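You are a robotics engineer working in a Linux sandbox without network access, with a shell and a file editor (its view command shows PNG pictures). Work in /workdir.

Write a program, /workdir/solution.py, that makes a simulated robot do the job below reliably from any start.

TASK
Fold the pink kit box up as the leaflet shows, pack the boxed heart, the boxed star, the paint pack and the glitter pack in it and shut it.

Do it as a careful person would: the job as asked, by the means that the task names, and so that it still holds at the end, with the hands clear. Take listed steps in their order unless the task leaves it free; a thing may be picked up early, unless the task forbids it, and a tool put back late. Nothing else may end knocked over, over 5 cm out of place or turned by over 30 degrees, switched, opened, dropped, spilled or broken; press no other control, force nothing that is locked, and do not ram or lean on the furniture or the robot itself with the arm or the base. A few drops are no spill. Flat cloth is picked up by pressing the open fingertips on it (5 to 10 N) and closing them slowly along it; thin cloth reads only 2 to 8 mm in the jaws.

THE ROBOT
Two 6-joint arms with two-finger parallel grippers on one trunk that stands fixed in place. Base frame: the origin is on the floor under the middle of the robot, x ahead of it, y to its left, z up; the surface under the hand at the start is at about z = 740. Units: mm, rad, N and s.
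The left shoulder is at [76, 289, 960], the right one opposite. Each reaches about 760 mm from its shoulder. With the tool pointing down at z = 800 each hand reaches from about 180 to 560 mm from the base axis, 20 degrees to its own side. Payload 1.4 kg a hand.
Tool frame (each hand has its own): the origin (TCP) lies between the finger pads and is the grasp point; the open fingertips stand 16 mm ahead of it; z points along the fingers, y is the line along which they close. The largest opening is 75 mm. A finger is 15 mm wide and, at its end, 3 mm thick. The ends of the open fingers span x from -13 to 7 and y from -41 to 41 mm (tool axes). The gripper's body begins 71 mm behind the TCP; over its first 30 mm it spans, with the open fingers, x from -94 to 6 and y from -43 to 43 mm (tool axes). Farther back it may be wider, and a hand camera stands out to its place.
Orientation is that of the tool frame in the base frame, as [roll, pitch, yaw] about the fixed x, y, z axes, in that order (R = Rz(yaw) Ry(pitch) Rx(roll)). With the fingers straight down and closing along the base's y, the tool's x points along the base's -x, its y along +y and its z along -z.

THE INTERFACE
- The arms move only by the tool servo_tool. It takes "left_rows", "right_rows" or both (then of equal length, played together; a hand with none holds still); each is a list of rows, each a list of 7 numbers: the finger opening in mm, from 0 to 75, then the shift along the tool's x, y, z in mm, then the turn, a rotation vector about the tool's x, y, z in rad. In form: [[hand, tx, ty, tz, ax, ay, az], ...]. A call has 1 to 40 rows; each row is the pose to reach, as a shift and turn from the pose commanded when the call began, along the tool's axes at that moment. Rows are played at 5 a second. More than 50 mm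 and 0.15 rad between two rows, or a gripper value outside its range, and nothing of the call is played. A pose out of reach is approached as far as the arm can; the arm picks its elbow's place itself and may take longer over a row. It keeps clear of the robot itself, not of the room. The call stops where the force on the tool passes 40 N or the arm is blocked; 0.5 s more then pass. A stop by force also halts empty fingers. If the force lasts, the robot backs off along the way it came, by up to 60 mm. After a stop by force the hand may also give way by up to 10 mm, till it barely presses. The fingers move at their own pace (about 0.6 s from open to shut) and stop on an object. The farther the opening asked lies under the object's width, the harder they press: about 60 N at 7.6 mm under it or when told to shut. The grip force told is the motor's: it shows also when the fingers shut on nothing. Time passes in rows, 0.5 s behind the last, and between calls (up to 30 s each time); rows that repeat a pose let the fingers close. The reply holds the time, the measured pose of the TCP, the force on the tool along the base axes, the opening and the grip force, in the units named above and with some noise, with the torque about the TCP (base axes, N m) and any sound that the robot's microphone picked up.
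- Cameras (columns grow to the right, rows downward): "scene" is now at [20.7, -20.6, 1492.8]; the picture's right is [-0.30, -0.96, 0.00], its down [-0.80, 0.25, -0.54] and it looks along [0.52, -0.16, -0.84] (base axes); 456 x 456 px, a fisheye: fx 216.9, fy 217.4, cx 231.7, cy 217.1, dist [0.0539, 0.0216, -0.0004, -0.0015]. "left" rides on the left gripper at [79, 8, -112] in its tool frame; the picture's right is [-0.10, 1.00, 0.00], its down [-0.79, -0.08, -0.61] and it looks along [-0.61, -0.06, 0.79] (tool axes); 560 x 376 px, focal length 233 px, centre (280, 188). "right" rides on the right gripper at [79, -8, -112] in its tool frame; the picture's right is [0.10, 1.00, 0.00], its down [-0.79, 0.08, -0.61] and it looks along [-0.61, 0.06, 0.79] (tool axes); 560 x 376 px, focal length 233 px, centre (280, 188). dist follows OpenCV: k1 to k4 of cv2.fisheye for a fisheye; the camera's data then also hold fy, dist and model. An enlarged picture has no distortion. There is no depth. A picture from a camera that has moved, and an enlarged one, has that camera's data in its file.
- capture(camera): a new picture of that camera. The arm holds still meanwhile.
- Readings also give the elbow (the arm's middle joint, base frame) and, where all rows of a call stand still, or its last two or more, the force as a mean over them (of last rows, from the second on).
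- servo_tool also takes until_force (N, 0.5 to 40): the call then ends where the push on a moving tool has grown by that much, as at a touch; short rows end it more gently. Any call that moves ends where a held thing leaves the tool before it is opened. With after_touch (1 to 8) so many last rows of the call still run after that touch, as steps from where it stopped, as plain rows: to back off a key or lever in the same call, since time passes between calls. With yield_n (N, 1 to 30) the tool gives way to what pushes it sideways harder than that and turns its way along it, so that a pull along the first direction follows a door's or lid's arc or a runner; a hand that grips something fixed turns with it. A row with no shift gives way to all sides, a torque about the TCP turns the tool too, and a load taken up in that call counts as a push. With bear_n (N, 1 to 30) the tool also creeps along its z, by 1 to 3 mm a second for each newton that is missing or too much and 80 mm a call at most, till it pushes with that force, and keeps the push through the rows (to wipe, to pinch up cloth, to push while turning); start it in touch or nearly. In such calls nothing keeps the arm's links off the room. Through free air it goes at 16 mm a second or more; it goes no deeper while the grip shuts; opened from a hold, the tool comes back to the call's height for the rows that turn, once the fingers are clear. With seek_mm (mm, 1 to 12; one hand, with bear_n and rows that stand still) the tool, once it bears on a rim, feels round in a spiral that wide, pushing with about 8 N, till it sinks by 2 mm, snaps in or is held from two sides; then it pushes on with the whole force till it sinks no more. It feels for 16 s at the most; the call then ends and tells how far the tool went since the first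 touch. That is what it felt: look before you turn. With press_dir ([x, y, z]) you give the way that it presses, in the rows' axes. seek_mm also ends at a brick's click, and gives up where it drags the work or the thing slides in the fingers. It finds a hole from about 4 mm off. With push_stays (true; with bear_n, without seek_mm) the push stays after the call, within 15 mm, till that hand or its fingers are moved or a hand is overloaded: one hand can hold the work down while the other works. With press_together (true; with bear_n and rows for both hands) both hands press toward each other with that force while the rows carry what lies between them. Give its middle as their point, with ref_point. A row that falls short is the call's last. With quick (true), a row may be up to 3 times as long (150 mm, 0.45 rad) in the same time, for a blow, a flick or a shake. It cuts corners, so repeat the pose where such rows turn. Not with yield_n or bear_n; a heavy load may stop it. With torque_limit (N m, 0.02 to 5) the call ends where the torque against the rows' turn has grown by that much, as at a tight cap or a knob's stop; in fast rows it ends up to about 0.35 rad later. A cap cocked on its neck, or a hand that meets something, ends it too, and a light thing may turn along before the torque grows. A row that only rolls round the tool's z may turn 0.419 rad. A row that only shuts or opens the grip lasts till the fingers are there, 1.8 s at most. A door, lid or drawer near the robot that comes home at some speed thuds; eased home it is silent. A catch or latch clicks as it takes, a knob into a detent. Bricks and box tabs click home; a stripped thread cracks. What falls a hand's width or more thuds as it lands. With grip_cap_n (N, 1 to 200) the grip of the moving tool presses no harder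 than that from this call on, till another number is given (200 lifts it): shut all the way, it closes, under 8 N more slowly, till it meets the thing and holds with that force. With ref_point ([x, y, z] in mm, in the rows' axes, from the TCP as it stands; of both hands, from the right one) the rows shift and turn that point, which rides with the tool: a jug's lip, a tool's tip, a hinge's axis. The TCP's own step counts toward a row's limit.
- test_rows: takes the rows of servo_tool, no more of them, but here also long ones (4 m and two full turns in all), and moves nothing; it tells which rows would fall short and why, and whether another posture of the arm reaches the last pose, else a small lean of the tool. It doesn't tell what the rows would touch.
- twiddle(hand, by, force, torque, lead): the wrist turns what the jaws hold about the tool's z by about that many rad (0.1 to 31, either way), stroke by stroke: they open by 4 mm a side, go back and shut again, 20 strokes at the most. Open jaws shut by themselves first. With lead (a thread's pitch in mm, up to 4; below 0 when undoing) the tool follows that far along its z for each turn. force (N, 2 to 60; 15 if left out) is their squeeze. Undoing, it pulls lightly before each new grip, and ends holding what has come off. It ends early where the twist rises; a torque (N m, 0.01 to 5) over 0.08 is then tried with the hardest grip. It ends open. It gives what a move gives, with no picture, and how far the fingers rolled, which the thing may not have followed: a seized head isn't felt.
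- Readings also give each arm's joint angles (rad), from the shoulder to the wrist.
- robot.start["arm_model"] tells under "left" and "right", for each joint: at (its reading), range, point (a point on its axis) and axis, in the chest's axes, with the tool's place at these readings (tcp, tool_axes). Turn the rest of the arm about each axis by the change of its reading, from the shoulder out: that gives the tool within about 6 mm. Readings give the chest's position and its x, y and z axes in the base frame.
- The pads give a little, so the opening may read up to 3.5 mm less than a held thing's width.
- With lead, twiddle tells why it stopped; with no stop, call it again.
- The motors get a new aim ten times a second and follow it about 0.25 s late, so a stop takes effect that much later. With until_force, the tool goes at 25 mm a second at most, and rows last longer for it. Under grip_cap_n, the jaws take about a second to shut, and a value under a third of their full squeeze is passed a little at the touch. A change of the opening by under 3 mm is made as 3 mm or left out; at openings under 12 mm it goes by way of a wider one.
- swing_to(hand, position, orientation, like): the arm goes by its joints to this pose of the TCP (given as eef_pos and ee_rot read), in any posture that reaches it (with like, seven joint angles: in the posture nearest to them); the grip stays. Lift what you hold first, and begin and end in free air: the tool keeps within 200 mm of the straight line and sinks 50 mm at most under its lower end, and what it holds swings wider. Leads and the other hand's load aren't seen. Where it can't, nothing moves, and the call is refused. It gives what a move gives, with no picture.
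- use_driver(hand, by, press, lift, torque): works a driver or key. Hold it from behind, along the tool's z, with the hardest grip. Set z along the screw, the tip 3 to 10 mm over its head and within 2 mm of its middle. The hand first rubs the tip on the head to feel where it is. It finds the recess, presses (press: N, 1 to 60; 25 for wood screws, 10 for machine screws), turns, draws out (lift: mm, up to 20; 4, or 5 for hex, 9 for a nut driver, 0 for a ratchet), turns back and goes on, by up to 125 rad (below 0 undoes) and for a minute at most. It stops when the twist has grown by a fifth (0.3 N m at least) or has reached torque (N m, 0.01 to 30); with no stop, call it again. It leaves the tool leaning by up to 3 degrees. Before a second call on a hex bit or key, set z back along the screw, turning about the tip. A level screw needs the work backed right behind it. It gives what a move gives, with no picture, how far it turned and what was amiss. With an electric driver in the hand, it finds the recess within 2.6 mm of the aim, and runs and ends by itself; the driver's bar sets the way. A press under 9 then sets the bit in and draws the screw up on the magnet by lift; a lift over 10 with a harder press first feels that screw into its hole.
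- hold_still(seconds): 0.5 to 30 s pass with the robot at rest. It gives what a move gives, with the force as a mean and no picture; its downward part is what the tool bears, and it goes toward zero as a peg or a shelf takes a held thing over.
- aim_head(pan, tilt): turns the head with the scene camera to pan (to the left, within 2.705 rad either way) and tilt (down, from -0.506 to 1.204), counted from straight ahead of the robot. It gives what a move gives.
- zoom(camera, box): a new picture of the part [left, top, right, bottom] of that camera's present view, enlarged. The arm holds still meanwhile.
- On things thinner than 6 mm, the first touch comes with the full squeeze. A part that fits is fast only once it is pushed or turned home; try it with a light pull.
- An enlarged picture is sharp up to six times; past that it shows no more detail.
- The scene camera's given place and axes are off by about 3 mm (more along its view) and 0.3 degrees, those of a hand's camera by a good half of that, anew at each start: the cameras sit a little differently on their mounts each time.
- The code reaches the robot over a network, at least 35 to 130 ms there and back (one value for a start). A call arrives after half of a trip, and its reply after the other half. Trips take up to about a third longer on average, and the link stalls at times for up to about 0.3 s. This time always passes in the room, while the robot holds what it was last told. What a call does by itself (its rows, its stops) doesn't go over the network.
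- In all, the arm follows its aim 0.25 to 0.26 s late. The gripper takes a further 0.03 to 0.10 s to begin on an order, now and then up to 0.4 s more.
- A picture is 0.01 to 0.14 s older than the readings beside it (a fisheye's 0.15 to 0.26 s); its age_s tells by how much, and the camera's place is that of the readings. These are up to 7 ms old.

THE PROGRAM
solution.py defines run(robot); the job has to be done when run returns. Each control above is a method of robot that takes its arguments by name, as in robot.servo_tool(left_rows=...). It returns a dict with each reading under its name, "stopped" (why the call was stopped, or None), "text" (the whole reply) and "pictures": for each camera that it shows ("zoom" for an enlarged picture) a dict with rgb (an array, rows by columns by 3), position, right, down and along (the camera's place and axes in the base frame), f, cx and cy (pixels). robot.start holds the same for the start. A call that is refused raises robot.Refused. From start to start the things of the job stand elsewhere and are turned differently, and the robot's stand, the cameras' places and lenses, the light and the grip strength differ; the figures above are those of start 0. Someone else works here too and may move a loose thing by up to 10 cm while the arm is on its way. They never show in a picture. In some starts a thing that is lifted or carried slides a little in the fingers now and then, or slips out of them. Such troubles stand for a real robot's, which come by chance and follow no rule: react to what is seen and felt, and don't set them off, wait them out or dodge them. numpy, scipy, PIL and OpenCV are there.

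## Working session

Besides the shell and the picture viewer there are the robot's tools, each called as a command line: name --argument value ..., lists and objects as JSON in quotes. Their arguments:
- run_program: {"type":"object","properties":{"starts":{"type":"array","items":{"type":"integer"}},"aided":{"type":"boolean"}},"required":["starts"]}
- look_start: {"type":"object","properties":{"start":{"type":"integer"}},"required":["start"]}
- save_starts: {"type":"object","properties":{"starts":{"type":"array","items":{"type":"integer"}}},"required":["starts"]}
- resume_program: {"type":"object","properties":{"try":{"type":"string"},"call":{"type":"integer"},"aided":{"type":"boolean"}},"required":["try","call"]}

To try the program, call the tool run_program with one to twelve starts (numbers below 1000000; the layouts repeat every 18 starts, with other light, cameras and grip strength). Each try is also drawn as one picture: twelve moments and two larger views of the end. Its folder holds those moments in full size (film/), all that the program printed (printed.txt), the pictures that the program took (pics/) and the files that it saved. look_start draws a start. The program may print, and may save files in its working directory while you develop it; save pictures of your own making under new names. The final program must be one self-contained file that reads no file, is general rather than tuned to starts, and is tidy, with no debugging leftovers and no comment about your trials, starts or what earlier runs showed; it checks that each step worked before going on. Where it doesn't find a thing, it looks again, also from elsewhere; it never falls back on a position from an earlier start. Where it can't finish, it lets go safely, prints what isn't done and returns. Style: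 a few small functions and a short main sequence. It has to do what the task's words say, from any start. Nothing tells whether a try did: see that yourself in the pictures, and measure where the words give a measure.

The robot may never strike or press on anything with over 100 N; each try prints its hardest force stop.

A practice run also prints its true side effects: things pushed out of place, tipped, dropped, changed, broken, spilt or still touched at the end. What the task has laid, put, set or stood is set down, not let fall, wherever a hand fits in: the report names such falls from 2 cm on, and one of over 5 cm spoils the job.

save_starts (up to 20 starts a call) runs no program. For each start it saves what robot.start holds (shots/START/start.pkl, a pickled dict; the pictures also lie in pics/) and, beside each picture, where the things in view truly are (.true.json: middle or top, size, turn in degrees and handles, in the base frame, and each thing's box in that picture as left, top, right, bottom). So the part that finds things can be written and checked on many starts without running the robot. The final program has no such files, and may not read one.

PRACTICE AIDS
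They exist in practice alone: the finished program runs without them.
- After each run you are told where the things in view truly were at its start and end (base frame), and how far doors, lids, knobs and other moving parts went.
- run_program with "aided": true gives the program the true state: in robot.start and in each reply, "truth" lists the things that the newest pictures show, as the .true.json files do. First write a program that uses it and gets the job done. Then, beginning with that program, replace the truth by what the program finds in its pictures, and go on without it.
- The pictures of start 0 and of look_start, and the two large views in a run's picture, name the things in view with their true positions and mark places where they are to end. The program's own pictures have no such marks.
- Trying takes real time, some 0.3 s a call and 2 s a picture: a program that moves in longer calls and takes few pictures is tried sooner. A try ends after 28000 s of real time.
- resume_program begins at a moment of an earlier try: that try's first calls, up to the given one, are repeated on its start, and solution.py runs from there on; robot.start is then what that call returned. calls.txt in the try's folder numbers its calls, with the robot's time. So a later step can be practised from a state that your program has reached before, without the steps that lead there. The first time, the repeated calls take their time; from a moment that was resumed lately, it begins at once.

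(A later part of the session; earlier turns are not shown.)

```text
truly, at the start (base frame, mm): pink kit box middle [411.0, 4.0, 741.0], turned 71.0 degrees; boxed heart middle [322.0, 235.0, 748.0], turned -110.0 degrees; pink kit box inside top [409.0, 4.0, 743.0], turned 71.0 degrees; boxed star middle [510.0, 234.0, 748.0], turned -174.0 degrees; paint pack middle [509.0, -190.0, 748.0], turned 133.0 degrees; glitter pack middle [289.0, -423.0, 748.0], turned -175.0 degrees; pink kit box right lid wing middle [287.0, 151.0, 741.0], turned to 0.0 degrees (shut 90.0, open 0.0); pink kit box left back ear middle [296.0, -72.0, 741.0], turned to 0.0 degrees (shut 90.0, open 0.0); pink kit box right back ear middle [368.0, 134.0, 741.0], turned to 0.0 degrees (shut 90.0, open 0.0); pink kit box left side middle [375.0, -99.0, 741.0], turned to 0.0 degrees (shut 90.0, open 0.0); pink kit box lid middle [257.0, 58.0, 741.0], turned to -0.0 degrees (shut 90.0, open 0.0); pink kit box back wall middle [331.0, 31.0, 741.0], turned to -0.0 degrees (shut 90.0, open 0.0); pink kit box left lid wing middle [222.0, -35.0, 741.0], turned to 0.0 degrees (shut 90.0, open 0.0); pink kit box lid flap middle [187.0, 82.0, 741.0], turned to 0.0 degrees (shut 90.0, open 0.0); pink kit box right side middle [447.0, 107.0, 741.0], turned to 0.0 degrees (shut 90.0, open 0.0); pink kit box left front ear middle [457.0, -128.0, 741.0], turned to -0.0 degrees (shut 90.0, open 0.0)
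truly, at the end (base frame, mm): pink kit box middle [381.0, 28.0, 741.0], turned -178.0 degrees; boxed star middle [348.0, -7.0, 751.0], turned 2.0 degrees; pink kit box wall top middle [378.0, 87.0, 787.0], turned to 89.2 degrees (shut 90.0, open 0.0); pink kit box front wall middle [378.0, 90.0, 764.0], turned to 89.3 degrees (shut 90.0, open 0.0); pink kit box lid flap middle [379.0, 79.0, 776.0], turned to 89.5 degrees (shut 90.0, open 0.0); pink kit box inner wall middle [379.0, 83.0, 764.0], turned to 89.9 degrees (shut 90.0, open 0.0); pink kit box right lid wing middle [300.0, 22.0, 774.0], turned to 95.2 degrees (shut 90.0, open 0.0); pink kit box right side middle [294.0, 25.0, 764.0], turned to 89.9 degrees (shut 90.0, open 0.0); pink kit box lid middle [381.0, 21.0, 790.0], turned to 89.2 degrees (shut 90.0, open 0.0); pink kit box back wall middle [383.0, -34.0, 764.0], turned to 86.8 degrees (shut 90.0, open 0.0); pink kit box left lid wing middle [461.0, 28.0, 774.0], turned to 95.0 degrees (shut 90.0, open 0.0); pink kit box left side middle [467.0, 32.0, 764.0], turned to 89.2 degrees (shut 90.0, open 0.0); end wall middle [308.0, -730.0, 762.0], turned -93.0 degrees; long wall middle [388.0, -715.0, 762.0], turned -92.0 degrees; end wall middle [238.0, -730.0, 762.0], turned -87.0 degrees
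truly, parts that move: pink kit box right lid wing turns from 90 (shut) to 0 (open) degrees: 0 at the start, 0 to 162.3 on the way, 95.2 at the end; pink kit box left back ear turns from 90 (shut) to 0 (open) degrees: 0 at the start, -6.3 to 144.3 on the way, 89.3 at the end; pink kit box right back ear turns from 90 (shut) to 0 (open) degrees: 0 at the start, -6.6 to 144.9 on the way, 89.3 at the end; pink kit box left side turns from 90 (shut) to 0 (open) degrees: 0 at the start, 0 to 137.5 on the way, 89.2 at the end; pink kit box lid turns from 90 (shut) to 0 (open) degrees: -0 at the start, -0.2 to 93 on the way, 89.2 at the end; pink kit box back wall turns from 90 (shut) to 0 (open) degrees: -0 at the start, -1.6 to 90.6 on the way, 86.8 at the end; pink kit box left lid wing turns from 90 (shut) to 0 (open) degrees: 0 at the start, 0 to 162 on the way, 95 at the end; pink kit box lid flap turns from 90 (shut) to 0 (open) degrees: 0 at the start, 0 to 117.4 on the way, 89.5 at the end
The box is folded, packed and shut.

start 1009: the program ran to its end; ended at 1254 s after 487 calls; force stops 0; side effects: none; picture: runs/058_start1009/film.png
truly, at the start (base frame, mm): pink kit box middle [414.0, -51.0, 741.0], turned 54.0 degrees; boxed heart middle [556.0, 202.0, 748.0], turned -63.0 degrees; pink kit box inside top [413.0, -50.0, 743.0], turned 54.0 degrees; boxed star middle [399.0, 227.0, 748.0], turned -178.0 degrees; paint pack middle [433.0, -296.0, 748.0], turned 114.0 degrees; glitter pack middle [567.0, -229.0, 748.0], turned 44.0 degrees; pink kit box left side middle [350.0, -139.0, 741.0], turned to 0.0 degrees (shut 90.0, open 0.0); pink kit box left front ear middle [421.0, -190.0, 741.0], turned to -0.0 degrees (shut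 90.0, open 0.0); pink kit box left back ear middle [283.0, -90.0, 741.0], turned to 0.0 degrees (shut 90.0, open 0.0); pink kit box front wall middle [483.0, -100.0, 741.0], turned to -0.0 degrees (shut 90.0, open 0.0); pink kit box wall top middle [504.0, -115.0, 741.0], turned to -0.0 degrees (shut 90.0, open 0.0); pink kit box back wall middle [346.0, -1.0, 741.0], turned to -0.0 degrees (shut 90.0, open 0.0); pink kit box inner wall middle [524.0, -130.0, 741.0], turned to -0.0 degrees (shut 90.0, open 0.0); pink kit box left lid wing middle [222.0, -33.0, 741.0], turned to 0.0 degrees (shut 90.0, open 0.0); pink kit box lid middle [282.0, 45.0, 741.0], turned to -0.0 degrees (shut 90.0, open 0.0); pink kit box right side middle [478.0, 38.0, 741.0], turned to -0.0 degrees (shut 90.0, open 0.0)
truly, at the end (base frame, mm): pink kit box middle [373.0, 13.0, 741.0], turned 174.0 degrees; boxed star middle [335.0, -6.0, 751.0], turned -6.0 degrees; pink kit box wall top middle [379.0, 72.0, 787.0], turned to 89.1 degrees (shut 90.0, open 0.0); pink kit box front wall middle [379.0, 75.0, 764.0], turned to 89.3 degrees (shut 90.0, open 0.0); pink kit box lid flap middle [378.0, 63.0, 770.0], turned to 87.5 degrees (shut 90.0, open 0.0); pink kit box inner wall middle [378.0, 68.0, 764.0], turned to 90.0 degrees (shut 90.0, open 0.0); pink kit box back wall middle [366.0, -49.0, 764.0], turned to 87.1 degrees (shut 90.0, open 0.0); pink kit box right side middle [286.0, 23.0, 764.0], turned to 89.7 degrees (shut 90.0, open 0.0); pink kit box right lid wing middle [292.0, 18.0, 771.0], turned to 96.5 degrees (shut 90.0, open 0.0); pink kit box lid middle [372.0, 6.0, 787.0], turned to 91.9 degrees (shut 90.0, open 0.0); pink kit box left lid wing middle [452.0, 1.0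, 771.0], turned to 96.3 degrees (shut 90.0, open 0.0); end wall middle [338.0, -730.0, 762.0], turned -87.0 degrees; pink kit box left side middle [459.0, 4.0, 764.0], turned to 89.1 degrees (shut 90.0, open 0.0)
truly, parts that move: pink kit box left side turns from 90 (shut) to 0 (open) degrees: 0 at the start, 0 to 140.3 on the way, 89.1 at the end; pink kit box left front ear turns from 90 (shut) to 0 (open) degrees: -0 at the start, -12.2 to 144.5 on the way, 89.6 at the end; pink kit box left back ear turns from 90 (shut) to 0 (open) degrees: 0 at the start, -12.2 to 144.5 on the way, 89.3 at the end; pink kit box front wall turns from 90 (shut) to 0 (open) degrees: -0 at the start, -1.6 to 90.7 on the way, 89.3 at the end; pink kit box wall top turns from 90 (shut) to 0 (open) degrees: -0 at the start, -0.1 to 96.4 on the way, 89.1 at the end; pink kit box back wall turns from 90 (shut) to 0 (open) degrees: -0 at the start, -2.6 to 90.6 on the way, 87.1 at the end; pink kit box inner wall turns from 90 (shut) to 0 (open) degrees: -0 at the start, -0 to 107.4 on the way, 90 at the end; pink kit box left lid wing turns from 90 (shut) to 0 (open) degrees: 0 at the start, 0 to 163.6 on the way, 96.3 at the end
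Trouble while moving the boxed heart aside: the item is not in the fingers.
The box is folded, packed and shut.

start 1010: the program ran to its end; ended at 1273 s after 509 calls; force stops 0; side effects: none; picture: runs/058_start1010/film.png
truly, at the start (base frame, mm): pink kit box middle [438.0, -60.0, 741.0], turned -93.0 degrees; boxed heart middle [400.0, 140.0, 748.0], turned 15.0 degrees; pink kit box inside top [439.0, -60.0, 743.0], turned -93.0 degrees; boxed star middle [581.0, 243.0, 748.0], turned -26.0 degrees; paint pack middle [323.0, -294.0, 748.0], turned 126.0 degrees; glitter pack middle [513.0, -271.0, 748.0], turned 54.0 degrees; pink kit box right front ear middle [345.0, -163.0, 741.0], turned to -0.0 degrees (shut 90.0, open 0.0); pink kit box right side middle [431.0, -169.0, 741.0], turned to 0.0 degrees (shut 90.0, open 0.0); pink kit box front wall middle [353.0, -55.0, 741.0], turned to -0.0 degrees (shut 90.0, open 0.0); pink kit box wall top middle [328.0, -53.0, 741.0], turned to -0.0 degrees (shut 90.0, open 0.0); pink kit box inner wall middle [302.0, -52.0, 741.0], turned to 0.0 degrees (shut 90.0, open 0.0); pink kit box right back ear middle [515.0, -173.0, 741.0], turned to 0.0 degrees (shut 90.0, open 0.0); pink kit box back wall middle [522.0, -65.0, 741.0], turned to -0.0 degrees (shut 90.0, open 0.0); pink kit box right lid wing middle [597.0, -168.0, 741.0], turned to 0.0 degrees (shut 90.0, open 0.0); pink kit box left front ear middle [357.0, 54.0, 741.0], turned to -0.0 degrees (shut 90.0, open 0.0); pink kit box left side middle [444.0, 49.0, 741.0], turned to 0.0 degrees (shut 90.0, open 0.0)
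truly, at the end (base frame, mm): pink kit box middle [367.0, 11.0, 741.0], turned 177.0 degrees; pink kit box inside top [367.0, 9.0, 743.0], turned 177.0 degrees; boxed star middle [330.0, -7.0, 751.0], turned 177.0 degrees; pink kit box wall top middle [371.0, 70.0, 787.0], turned to 88.2 degrees (shut 90.0, open 0.0); pink kit box front wall middle [371.0, 73.0, 764.0], turned to 89.3 degrees (shut 90.0, open 0.0); pink kit box inner wall middle [370.0, 66.0, 765.0], turned to 90.9 degrees (shut 90.0, open 0.0); pink kit box lid flap middle [370.0, 61.0, 769.0], turned to 86.8 degrees (shut 90.0, open 0.0); pink kit box back wall middle [363.0, -52.0, 764.0], turned to 87.2 degrees (shut 90.0, open 0.0); pink kit box right side middle [281.0, 16.0, 764.0], turned to 90.4 degrees (shut 90.0, open 0.0); pink kit box right lid wing middle [286.0, 11.0, 770.0], turned to 94.2 degrees (shut 90.0, open 0.0); pink kit box lid middle [367.0, 4.0, 787.0], turned to 92.7 degrees (shut 90.0, open 0.0); pink kit box left lid wing middle [447.0, 2.0, 770.0], turned to 94.5 degrees (shut 90.0, open 0.0); pink kit box left side middle [454.0, 6.0, 764.0], turned to 89.1 degrees (shut 90.0, open 0.0); end wall middle [338.0, -730.0, 762.0], turned -87.0 degrees
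truly, parts that move: pink kit box right front ear turns from 90 (shut) to 0 (open) degrees: -0 at the start, -5.1 to 143.6 on the way, 89.6 at the end; pink kit box right side turns from 90 (shut) to 0 (open) degrees: 0 at the start, 0 to 136.9 on the way, 90.4 at the end; pink kit box front wall turns from 90 (shut) to 0 (open) degrees: -0 at the start, -2.3 to 90.7 on the way, 89.3 at the end; pink kit box wall top turns from 90 (shut) to 0 (open) degrees: -0 at the start, -0.2 to 93 on the way, 88.2 at the end; pink kit box inner wall turns from 90 (shut) to 0 (open) degrees: 0 at the start, 0 to 108.5 on the way, 90.9 at the end; pink kit box right back ear turns from 90 (shut) to 0 (open) degrees: 0 at the start, -5.1 to 143.8 on the way, 89.4 at the end; pink kit box back wall turns from 90 (shut) to 0 (open) degrees: -0 at the start, -3.4 to 90.6 on the way, 87.2 at the end; pink kit box right lid wing turns from 90 (shut) to 0 (open) degrees: 0 at the start, 0 to 159.5 on the way, 94.2 at the end
The box is folded, packed and shut.

start 1011: the program ran to its end; ended at 1285 s after 500 calls; force stops 0; side effects: none; picture: runs/058_start1011/film.png
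truly, at the start (base frame, mm): pink kit box middle [470.0, 31.0, 741.0], turned -100.0 degrees; boxed heart middle [357.0, 209.0, 748.0], turned 54.0 degrees; pink kit box inside top [472.0, 30.0, 743.0], turned -100.0 degrees; boxed star middle [522.0, 324.0, 748.0], turned -94.0 degrees; paint pack middle [374.0, -143.0, 748.0], turned -27.0 degrees; glitter pack middle [480.0, -254.0, 748.0], turned -73.0 degrees; pink kit box inner wall middle [337.0, 55.0, 741.0], turned to 0.0 degrees (shut 90.0, open 0.0); pink kit box wall top middle [362.0, 50.0, 741.0], turned to -0.0 degrees (shut 90.0, open 0.0); pink kit box left front ear middle [404.0, 153.0, 741.0], turned to -0.0 degrees (shut 90.0, open 0.0); pink kit box front wall middle [387.0, 46.0, 741.0], turned to -0.0 degrees (shut 90.0, open 0.0); pink kit box right front ear middle [365.0, -61.0, 741.0], turned to -0.0 degrees (shut 90.0, open 0.0); pink kit box left side middle [489.0, 138.0, 741.0], turned to 0.0 degrees (shut 90.0, open 0.0); pink kit box right side middle [451.0, -77.0, 741.0], turned to 0.0 degrees (shut 90.0, open 0.0); pink kit box left back ear middle [572.0, 123.0, 741.0], turned to 0.0 degrees (shut 90.0, open 0.0); pink kit box back wall middle [553.0, 16.0, 741.0], turned to -0.0 degrees (shut 90.0, open 0.0); pink kit box right back ear middle [533.0, -91.0, 741.0], turned to 0.0 degrees (shut 90.0, open 0.0)
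truly, at the end (base frame, mm): pink kit box middle [378.0, 1.0, 741.0], turned 178.0 degrees; boxed star middle [344.0, -23.0, 751.0], turned 178.0 degrees; end wall middle [388.0, -580.0, 762.0], turned -87.0 degrees; pink kit box wall top middle [380.0, 60.0, 787.0], turned to 89.5 degrees (shut 90.0, open 0.0); end wall middle [458.0, -580.0, 762.0], turned -93.0 degrees; pink kit box back wall middle [376.0, -61.0, 764.0], turned to 87.0 degrees (shut 90.0, open 0.0); pink kit box front wall middle [380.0, 63.0, 764.0], turned to 89.3 degrees (shut 90.0, open 0.0); pink kit box lid flap middle [380.0, 51.0, 772.0], turned to 88.1 degrees (shut 90.0, open 0.0); pink kit box inner wall middle [380.0, 56.0, 764.0], turned to 89.6 degrees (shut 90.0, open 0.0); long wall middle [538.0, -565.0, 762.0], turned -92.0 degrees; pink kit box lid middle [378.0, -6.0, 788.0], turned to 91.1 degrees (shut 90.0, open 0.0); pink kit box right lid wing middle [298.0, 0.0, 772.0], turned to 96.7 degrees (shut 90.0, open 0.0); pink kit box right side middle [291.0, 4.0, 764.0], turned to 89.7 degrees (shut 90.0, open 0.0); pink kit box left lid wing middle [458.0, -5.0, 772.0], turned to 95.7 degrees (shut 90.0, open 0.0)
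truly, parts that move: pink kit box inner wall turns from 90 (shut) to 0 (open) degrees: 0 at the start, 0 to 108.6 on the way, 89.6 at the end; pink kit box wall top turns from 90 (shut) to 0 (open) degrees: -0 at the start, -0.1 to 97.3 on the way, 89.5 at the end; pink kit box left front ear turns from 90 (shut) to 0 (open) degrees: -0 at the start, -6.2 to 144.1 on the way, 89.6 at the end; pink kit box front wall turns from 90 (shut) to 0 (open) degrees: -0 at the start, -1.7 to 91.5 on the way, 89.3 at the end; pink kit box right front ear turns from 90 (shut) to 0 (open) degrees: -0 at the start, -0.5 to 144.5 on the way, 89.6 at the end; pink kit box left side turns from 90 (shut) to 0 (open) degrees: 0 at the start, 0 to 137.4 on the way, 89.2 at the end; pink kit box right side turns from 90 (shut) to 0 (open) degrees: 0 at the start, 0 to 134.4 on the way, 89.7 at the end; pink kit box left back ear turns from 90 (shut) to 0 (open) degrees: 0 at the start, -6.2 to 144.7 on the way, 89.3 at the end
Trouble while packing the boxed heart: the item is not in the fingers.
The box is folded, packed and shut.
```

```bash
cd /workdir && ls runs | tail -20 && cmp solution.py solution_final.py && wc -l solution.py && ls runs/058_start1008 runs/058_start1008/film
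```

```text
052_start46
052_start47
052_start50
053_start15
054_start15
055_start15
056_start15
057_start15
058_start1000
058_start1001
058_start1002
058_start1003
058_start1004
058_start1005
058_start1006
058_start1007
058_start1008
058_start1009
058_start1010
058_start1011
1323 solution.py
runs/058_start1008:
calls.txt
film
film.png
pics
printed.txt
solution.py

runs/058_start1008/film:
00_0s.png
01_37s.png
02_83s.png
03_122s.png
04_173s.png
05_286s.png
06_400s.png
07_628s.png
08_740s.png
09_872s.png
10_1084s.png
11_1228s.png
```

```bash
cd /workdir && sed -n 1,480p solution.py
```

```text
import re
from contextlib import suppress
from itertools import cycle, product, takewhile

import cv2
import numpy as np
from scipy.ndimage import map_coordinates
from scipy.spatial.transform import Rotation

TABLE = 740.0
CARD = 2.6
UP = np.array([0.0, 0.0, 1.0])
TIP = np.array([2.0, 0.0, 16.0])
JOINTS = [0, 1, 3, 4, 5, 6]
STIFF = np.array([72, 72, 72, 10, 10, 10.0])
SAG = np.radians([0, 0.07, 0.17, 0.6, 0.5, 0])
FREE = np.zeros(6)
BULGES = np.array([[95, 0, -128], [-94, 0, -100], [-44, 0, -220], [0, 43, -60], [0, -43, -60]])


class Failed(Exception):
    """A step that could not be done."""


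def vec(*v):
    return np.array(v, float)


def unit(v):
    return np.asarray(v, float) / np.linalg.norm(v)


def turn(v):
    return cv2.Rodrigues(np.asarray(v, float))[0]


def spin(degrees):
    return turn(np.radians(degrees) * UP)


def bearing(v):
    return np.degrees(np.arctan2(v[1], v[0]))


def wrap(angle, period=360):
    return (angle + period / 2) % period - period / 2


def rotvec(R):
    return Rotation.from_matrix(R).as_rotvec()


def cross(a, b):
    return np.array([a[1] * b[2] - a[2] * b[1], a[2] * b[0] - a[0] * b[2], a[0] * b[1] - a[1] * b[0]])


def shove(force, at=(0, 0, 0)):
    """A push: a force and its torque, when it acts so far from the middle of the fingertips."""
    return np.r_[force, cross(at, force)]


def attitude(yaw, lean=0.0, toward=0.0):
    """Tool axes: fingers down and turned by yaw, then leant so that they point toward a bearing (degrees)."""
    t = np.radians(toward)
    tilt = turn(np.radians(lean) * vec(np.sin(t), -np.cos(t), 0))
    return tilt @ spin(yaw) @ np.diag([-1.0, 1.0, -1.0])


def tilted(R, degrees):
    """The tool turned about the line along which its fingers close."""
    return R @ turn(vec(0, -np.radians(degrees), 0))


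class Arm:
    """One arm: its kinematics, the errors of its readings and the pose last commanded."""

    def __init__(self, start, side):
        model = start["arm_model"][side]
        chest = np.array(start["chest position"])
        self.side, self.sign = side, 1 if side == "left" else -1
        self.home = np.array(model["at"])[JOINTS]
        self.limits = np.array(model["range"])[JOINTS]
        self.limits[2, 0] += 0.56  # a nearly straight elbow follows badly
        self.points = np.array(model["point"])[JOINTS] + chest
        self.axes = [unit(a) for a in np.array(model["axis"])[JOINTS]]
        self.tcp = np.array(model["tcp"]) + chest
        self.tool = Rotation.from_matrix(np.array(model["tool_axes"]).T).as_matrix()
        self.errors = np.zeros(12)
        self.read(start)
        self.resync()
        self.grip = min(75.0, self.opening)

    def read(self, reply):
        self.q = np.array(reply[self.side + "_joint angles"])[JOINTS]
        self.seen = (np.array(reply[self.side + "_eef_pos"]),
                     Rotation.from_euler("xyz", reply[self.side + "_ee_rot"]).as_matrix())
        self.opening = reply[self.side + "_opening"]
        self.squeeze = reply[self.side + "_grip_force"]
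        self.force = np.array(reply[self.side + "_force"])

    def resync(self):
        """Take the pose that was reached as the commanded one."""
        self.told, self.q_told, self.push, self.adrift = self.seen, self.q, FREE, True
        self.aim = self.where()

    def chain(self, q):
        """TCP, tool axes, joint points and joint axes at these joint angles."""
        R, t, points, axes = np.eye(3), np.zeros(3), [], []
        for axis, point, angle in zip(self.axes, self.points, q - self.home):
            points.append(R @ point + t)
            axes.append(R @ axis)
            Q = turn(axis * angle)
            t, R = t + R @ (point - Q @ point), R @ Q
        return R @ self.tcp + t, R @ self.tool, np.array(points), np.array(axes)

    def bent(self, q):
        """The chain as it truly stands, with gravity's sag and the calibrated errors."""
        p, R, P, A = self.chain(q)
        masses = [(1, 1.3, (P[1] + P[2]) / 2), (2, 1.0, (P[2] + P[3]) / 2), (3, 0.7, P[4]),
                  (5, 0.8, p + R @ vec(-44, 0, -90))]
        load = [9.8e-3 * A[j] @ cross(UP, sum(m * (c - P[j]) for link, m, c in masses if link >= j))
                for j in range(6)]
        p, R, P, A = self.chain(q + self.errors[:6] + SAG * load)
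        return p + self.errors[6:9], R, P + self.errors[6:9], A

    def where(self):
        """True place of the fingertips and true tool axes."""
        p, R = self.bent(self.q - SAG * STIFF * (self.q_told - self.q))[:2]
        return p + R @ TIP, R

    def pushing(self, q, push):
        """The joint angles to command so that the fingertips, held at q, give this push."""
        p, R, P, A = self.bent(q)
        levers = np.cross(A, p + R @ TIP - P)
        ahead = (1 / STIFF + SAG) * (levers @ push[:3] + A @ push[3:]) / 1000
        ahead /= max(1, np.linalg.norm(ahead @ levers) / 104)
        return np.clip(q + ahead, self.limits[:, 0] + 0.02, self.limits[:, 1] - 0.02)

    def solve(self, tip, R, q):
        """Joint readings that truly give this pose, and the miss in mm and degrees: the tool's attitude gives way first."""
        low, high = self.limits[:, 0] + 0.04, self.limits[:, 1] - 0.04
        for _ in range(40):
            p, S, P, A = self.bent(q)
            p = p + S @ TIP
            miss = np.r_[tip - p, 15 * rotvec(R @ S.T)]
            J = np.vstack([np.cross(A, p - P).T, 15 * A.T])
            for _ in range(3):
                step = np.linalg.solve(J.T @ J + (3 + 20 * np.linalg.norm(miss)) * np.eye(6), J.T @ miss)
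                J[:, ((q <= low) & (step < 0)) | ((q >= high) & (step > 0))] = 0
            q = np.clip(q + step / max(1, np.abs(step).max() / 0.3), low, high)
            if np.abs(step).max() < 3e-4:
                break
        return q, np.linalg.norm(miss[:3]), np.degrees(np.linalg.norm(miss[3:]) / 15)

    def strain(self, poses):
        """How badly these poses suit the arm: degrees that the tool gives way, plus any lack of room at the trunk."""
        q, worst = vec(0, 0.8, 1.4, 0.9, 1.57, 0), 0
        for tip, R, *_ in poses:
            q, miss, askew = self.solve(tip, R, q)
            hand = tip + BULGES @ R.T
            crowded = np.minimum(190 - hand[:, 0], 920 - hand[:, 2]).max()
            worst = max(worst, askew + 10 * miss + max(0, crowded))
        return worst

    def heading(self, point, yaw):
        """Of the two yaws that close the fingers along the same line, the one that suits the wrist."""
        ahead = bearing(point - self.points[0])
        return ahead + wrap(yaw - ahead, 180)


def between(a, b, step, swing=0.125):
    """Poses (tip, axes, opening, push) from a to b, in rows no longer than step."""
    w = rotvec(a[1].T @ b[1])
    n = int(max(1, np.ceil(np.linalg.norm(b[0] - a[0]) / step), np.ceil(np.linalg.norm(w) / swing),
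                np.ceil(np.linalg.norm(b[3][:3] - a[3][:3]) / 4)))
    return [(a[0] + (b[0] - a[0]) * t, a[1] @ turn(w * t), b[2], a[3] + (b[3] - a[3]) * t)
            for t in np.arange(1, n + 1) / n]


def evened(paths):
    n = max(map(len, paths.values()))
    return {arm: rows + rows[-1:] * (n - len(rows)) for arm, rows in paths.items()}


class Rig:
    """The robot with its two calibrated arms."""

    def __init__(self, robot):
        self.robot = robot
        self.left, self.right = Arm(robot.start, "left"), Arm(robot.start, "right")
        self.arms = (self.left, self.right)
        self.clicks, self.head = 0, None

    def path(self, arm, stops, step):
        """Rows (tip, axes, opening, push, joint angles) through the stops; None in a stop keeps the last value."""
        last, poses = (*arm.aim, arm.grip, arm.push), []
        for stop in stops:
            if len(stop) == 3 and stop[0] is None and stop[1] is None:
                poses += [last] * 2
            poses += between(last, [old if new is None else new for old, new in zip(last, (*stop, None, None, None))], step)
            last = poses[-1]
        q, told, rows = arm.q, arm.q_told, []
        for tip, R, grip, push in poses:
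            q, miss, askew = arm.solve(tip, R, q)
            if miss > 3 or askew > 45:
                raise Failed(f"the {arm.side} hand does not reach {tip.round()}")
            goal = arm.pushing(q, push)
            (p0, R0), (p1, R1) = arm.chain(told)[:2], arm.chain(goal)[:2]
            n = 1 + int(max(np.linalg.norm(p1 - p0) / 44, np.linalg.norm(rotvec(R0.T @ R1)) / 0.135))
            rows += [(tip, R, grip, push, told + (goal - told) * k / n) for k in range(1, n + 1)]
            told = goal
        return rows

    def send(self, paths, **options):
        call = {}
        for arm, rows in paths.items():
            p0, R0 = arm.told
            call[arm.side + "_rows"] = out = []
            for tip, R, grip, push, q in rows:
                p, S = arm.chain(q)[:2]
                out.append([float(v) for v in (grip, *(R0.T @ (p - p0)), *rotvec(R0.T @ S))])
        try:
            reply = self.robot.servo_tool(**call, **options)
        except self.robot.Refused as refusal:
            raise Failed(f"a move was refused: {refusal}")
        for arm, rows in paths.items():
            tip, R, arm.grip, arm.push, arm.q_told = rows[-1]
            arm.told, arm.aim = arm.chain(arm.q_told)[:2], (tip, R)
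        self.clicks += reply["text"].count("click")
        for arm in self.arms:
            arm.read(reply)
        return reply

    def play(self, paths, **options):
        """Plays the rows. After a snap in the jaws, or a jolt while both hands press, they take up their work again."""
        for _ in range(6):
            paths = evened(paths)
            while True:
                reply = self.send({arm: rows[:40] for arm, rows in paths.items()}, **options)
                if reply["stopped"] or "out of reach" in reply["text"]:
                    break
                paths = {arm: rows[40:] for arm, rows in paths.items()}
                if not any(paths.values()):
                    return
            jolt = re.search(r"row (\d+) \((\w+) hand\): the (force|held thing)", reply["stopped"] or "")
            done = max(0, int(jolt[1]) - 2) if jolt else 0
            left = {arm: paths[arm][done:] if arm in paths else [(*arm.aim, arm.grip, arm.push)] for arm in self.arms}
            for arm in self.arms if reply["stopped"] else paths:
                arm.resync()
            if not jolt or jolt[3] == "force" and not all(rows[0][3].any() for rows in left.values()):
                break
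            again = evened({arm: self.path(arm, [left[arm][0][:4]], 10) for arm in self.arms})
            paths = {arm: again[arm] + left[arm][1:] for arm in self.arms}
        raise Failed("a move was stopped: " + (reply["stopped"] or "out of reach"))

    def anchor(self, arm):
        """After a stop the commanded pose is only roughly known: an absolute move in free air sets it again."""
        if arm.adrift:
            p, R = arm.told
            reply = self.robot.swing_to(hand=arm.side, position=p.tolist(), like=np.insert(arm.q_told, 2, 0).tolist(),
                                        orientation=Rotation.from_matrix(R).as_euler("xyz").tolist())
            arm.read(reply)
            arm.adrift = False

    def wait(self, seconds):
        self.clicks += self.robot.hold_still(seconds=seconds)["text"].count("click")

    def go(self, arm, *stops, step=35, **options):
        self.play({arm: self.path(arm, stops, step)}, **options)

    def track(self, arm, *stops, trim=FREE[:3]):
        """Goes from stop to stop, each time making up for what the soft joints fell short; gives the last correction."""
        for tip, *rest in stops:
            self.go(arm, (tip + trim, *rest), step=8)
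            trim = np.clip(trim + 0.8 * (tip - arm.where()[0]), -14, 14)
        return trim

    def lift_off(self, arm, height=70):
        """Lifts a pressing hand without dragging the card."""
        tip = vec(*arm.where()[0][:2], arm.aim[0][2])
        self.go(arm, (tip,), (None, None, None, FREE), (tip + height * UP,))

    def let_go(self):
        """Eases off and opens both hands where they are."""
        for arm in self.arms:
            with suppress(Failed):
                self.go(arm, (*arm.where(), None, FREE), (None, None, min(75, arm.opening + 20)), grip_cap_n=200)

    def park(self):
        """Takes both hands up and out of the head's view."""
        paths = {}
        for arm in self.arms:
            tip, spot = arm.aim[0], vec(280, 350 * arm.sign, TABLE + 240)
            if np.linalg.norm(tip - spot) > 1:
                rise = [(vec(*tip[:2], TABLE + 110), None, None, FREE), (None,), (None,)] if tip[2] < TABLE + 110 else []
                paths[arm] = self.path(arm, [*rise, (spot, attitude(0), None, FREE)], 40)
        if paths:
            self.play(paths)
        for arm in self.arms:
            self.anchor(arm)


def mirrored(half):
    return [(-half[0][0], half[0][1]), *half, *[(-x, y) for x, y in half[:0:-1]]]


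# The flat blank: each panel's parent and outline. The first edge is its crease. Side 1 is at +x, side -1 mirrors it.
PANELS = {
    "base": (None, mirrored([(86.5, -61.5), (86.5, 61.5)])),
    "front wall": ("base", mirrored([(87.5, -61.5), (87.5, -107)])),
    "wall top": ("front wall", mirrored([(83.5, -107), (83.5, -113.5)])),
    "inner wall": ("wall top", mirrored([(83.2, -113.5), (81, -156), (65.5, -156), (63, -159.3), (33, -159.3), (30, -156)])),
    "back wall": ("base", mirrored([(87.5, 61.5), (87.5, 107.5)])),
    "lid": ("back wall", mirrored([(83, 107.5), (83, 221)])),
    "flap": ("lid", mirrored([(77.5, 221), (65, 257.5)])),
}
for _s in (1, -1):
    for _name, _parent, _outline in (
            ("side", "base", [(86.5, -58.5), (86.5, 58.5), (131.5, 58.5), (131.5, -58.5)]),
            ("front ear", ("side", _s), [(90, -58.5), (129.5, -58.5), (129.5, -97), (119, -116), (90, -116)]),
            ("back ear", ("side", _s), [(90, 58.5), (129.5, 58.5), (129.5, 91.5), (119, 111.5), (90, 111.5)]),
            ("wing", "lid", [(83, 114), (83, 214), (118.5, 200.5), (118.5, 154), (104.5, 128.5), (96, 119.5), (89, 115.5)])):
        PANELS[_name, _s] = _parent, [(_s * x, y) for x, y in _outline]
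BLANK = [[(0, 257.5), (65, 257.5), (77.5, 221), (82.5, 221), (83, 214), (118.5, 200.5), (118.5, 154),
          (104.5, 128.5), (96, 119.5), (89, 115.5)],
         [(90, 111.5), (119, 111.5), (129.5, 91.5), (129.5, 59), (131.5, 58.5), (131.5, -58.5), (129.5, -59),
          (129.5, -97), (119, -116), (90, -116)],
         [(83.2, -116), (81, -156), (65.5, -156), (63, -159.3), (33, -159.3), (30, -156), (0, -156)]]


class Frame:
    """A place on the table. For the box, x points to a side, y toward the lid and z up from the table."""

    def __init__(self, x, y, yaw):
        self.pose = dict(x=x, y=y, yaw=yaw)

    origin = property(lambda self: vec(self.pose["x"], self.pose["y"], TABLE))
    yaw = property(lambda self: self.pose["yaw"])
    R = property(lambda self: spin(self.yaw))

    def at(self, *p):
        return self.origin + self.R @ vec(*p)

    def local(self, p):
        return (p - self.origin) @ self.R


WORK = Frame(385, 0, 180)


def hinged(outline):
    """A panel's corners, a point on its crease and the way that the panel lies from there."""
    corners = np.array([(x, y, CARD / 2) for x, y in outline])
    out = unit(cross(corners[1] - corners[0], UP))
    return corners, corners[0], out * np.sign(out @ (corners[2] - corners[0]))


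HINGED = {part: hinged(outline) for part, (_, outline) in PANELS.items()}


class Box(Frame):
    """The kit box: its place, how far each panel is folded (in degrees) and the items that go in it."""
    swing = 0.4

    def __init__(self, x=385, y=0, yaw=0):
        super().__init__(x, y, yaw)
        self.pose.update(dict.fromkeys(PANELS, 0.0))
        self.kit = [Item(*entry) for entry in KIT]

    def faces(self, eye):
        """What the eye sees, from the bottom up: polygons that count 1 for a pink face and 0 for a cut edge."""
        placed, slabs = {None: (self.R, self.origin)}, []
        for part, (parent, _) in PANELS.items():
            corners, point, out = HINGED[part]
            R, t = placed[parent]
            Q = turn(np.radians(self.pose[part]) * cross(out, UP))
            placed[part] = R, t = R @ Q, t + R @ (point - Q @ point)
            middle = corners @ R.T + t
            skin = R[:, 2] * np.copysign(CARD / 2, R[:, 2] @ (eye - middle[0]))
            slabs.append((middle + skin, middle - skin))
        for near, far in sorted(slabs, key=lambda slab: round(slab[0][:, 2].mean() / 4)):
            if near[:, 2].max() > TABLE + 8:
                yield np.r_[near[1:], near[:1], far[:1], far[:0:-1]], 0
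            yield near, 1


class Item(Frame):
    """A block to pack: its size, key and mean tint, its place in the box and the way the fingers are turned to put it there."""
    swing = 2

    def __init__(self, name, size, key, mean, place, across, label=()):
        super().__init__(0, 0, 0)
        self.name, self.size, self.key, self.mean = name, vec(*size), key, vec(*mean)
        self.place, self.across, self.label, self.packed = vec(*place), across, label, False

    def corners(self):
        return self.origin + (np.array(list(product((-0.5, 0.5), (-0.5, 0.5), (0, 1)))) * self.size) @ self.R.T

    def faces(self, eye):
        """The block's faces, and with more weight the vivid label of a pale one."""
        corners = self.corners()
        for face in ([1, 3, 7, 5], [0, 1, 3, 2], [4, 5, 7, 6], [0, 1, 5, 4], [2, 3, 7, 6]):
            yield corners[face], 1
        if self.label:
            yield np.array([self.at(x, y, self.size[2]) for x, y in self.label]), 3


KIT = (("paint pack", (75, 26, 17), (-0.85, 0.9), (-0.45, 0.46), (-26, -21), 0),
       ("glitter pack", (40, 26, 17), (-1.17, -0.24), (-0.58, -0.16), (44, -21), 0),
       ("boxed heart", (56, 46, 17), (0.93, 1.33), (0.25, 0.68), (-35, 28), 90, mirrored([(24.5, -9), (24.5, 19)])),
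       ("boxed star", (56, 46, 17), (-0.85, 0.9), (-0.21, 0.07), (35, 28), 90))


PLACE = ["x", "y", "yaw"]
HIDDEN = 195
PINK, GREY = (0.11, 0.38), (-0.25, 0.45)


class View:
    """A picture with its camera."""

    def __init__(self, picture):
        self.eye = np.array(picture["position"], float)
        self.R = Rotation.from_matrix(np.array([picture[k] for k in ("right", "down", "along")]).T).as_matrix()
        self.f, self.centre = picture["f"], vec(picture["cx"], picture["cy"]) - 0.5
        rgb = picture["rgb"].astype(np.float32)
        burnt = (rgb[..., 0] > 248) & (rgb[..., 1] < 230)
        rgb[burnt, 0] = np.maximum(255, 1.37 * rgb[burnt, 1])
        log = np.log(cv2.GaussianBlur(rgb, (0, 0), 0.6) + 8)
        self.tint = log[..., ::2] - log[..., 1:2]
        self.pink = self.tint.sum(2)
        self.tint -= np.median(self.tint[self.pink <= max(-0.14, np.percentile(self.pink, 3))], 0)

    def project(self, points):
        c = (points - self.eye) @ self.R
        return self.centre + self.f * c[..., :2] / np.maximum(c[..., 2:], 1)

    def point(self, pixel, height=0):
        """The point at this height over the table that a pixel shows."""
        ray = self.R @ vec(*(pixel - self.centre), self.f)
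        return self.eye + ray * (TABLE + height - self.eye[2]) / ray[2]

    def card(self):
        """For each pixel, from -1 to 1, how much it looks like a face of the card and not like table or cut edge."""
        line = cv2.morphologyEx(self.pink, cv2.MORPH_BLACKHAT, np.ones((7, 7)))
        card = np.clip(np.clip((self.pink - 0.06) / 0.2, -1, 1) - 2 * np.clip((line - 0.1) / 0.1, 0, 1), -1, 1)
        card[max(0, int(self.project(vec(HIDDEN, 0, TABLE))[1])):] = 0
        return card

    def unlike(self, colour):
        """How far each pixel's tint, taken relative to the wood's, lies from this one."""
        return np.linalg.norm(self.tint - np.float32(colour), axis=2)

    def keyed(self, item):
        """The pixels of the item's key colour."""
        return (self.unlike(item.key) < 0.55 * np.linalg.norm(item.key)).astype(np.uint8)

    def goods(self):
        """For each pixel, how much it looks like an item: -1 for table or card, 0.2 for white or grey, 1 for a vivid colour."""
        odd = np.minimum(np.minimum(self.unlike((0, 0)), self.unlike(PINK)), 0.5)
        vivid = np.clip((np.minimum(odd, self.unlike(GREY)) - 0.35) / 0.1, -1, 1)
        return 0.6 * np.clip((odd - 0.06 - 0.3 * np.maximum(cv2.dilate(odd, np.ones((5, 5))), 0.25)) / 0.08, -1, 1) + 0.4 * vivid


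class Fit:
    """Moves a thing till its drawing covers as much of the evidence in a view as it can."""

    def __init__(self, thing, view, evidence):
        self.thing, self.view, self.evidence = thing, view, cv2.resize(evidence, None, fx=2, fy=2)

    def covered(self):
        """Sum and mean of the evidence under the drawing."""
        faces = [(2 * self.view.project(polygon) + 0.5, weight) for polygon, weight in self.thing.faces(self.view.eye)]
        corners, size = np.concatenate([polygon for polygon, _ in faces]), np.array(self.evidence.shape[1::-1])
        low = np.clip(corners.min(0), 0, size - 1).astype(int)
        high = np.clip(corners.max(0) + 2, low + 1, size).astype(int)
        drawing = np.zeros((high - low)[::-1], np.float32)
        for polygon, weight in faces:
            cv2.fillPoly(drawing, [np.rint(16 * (polygon - low)).astype(np.int32)], weight, shift=4)
        total = cv2.sumElems(drawing * self.evidence[low[1]:high[1], low[0]:high[0]])[0]
```

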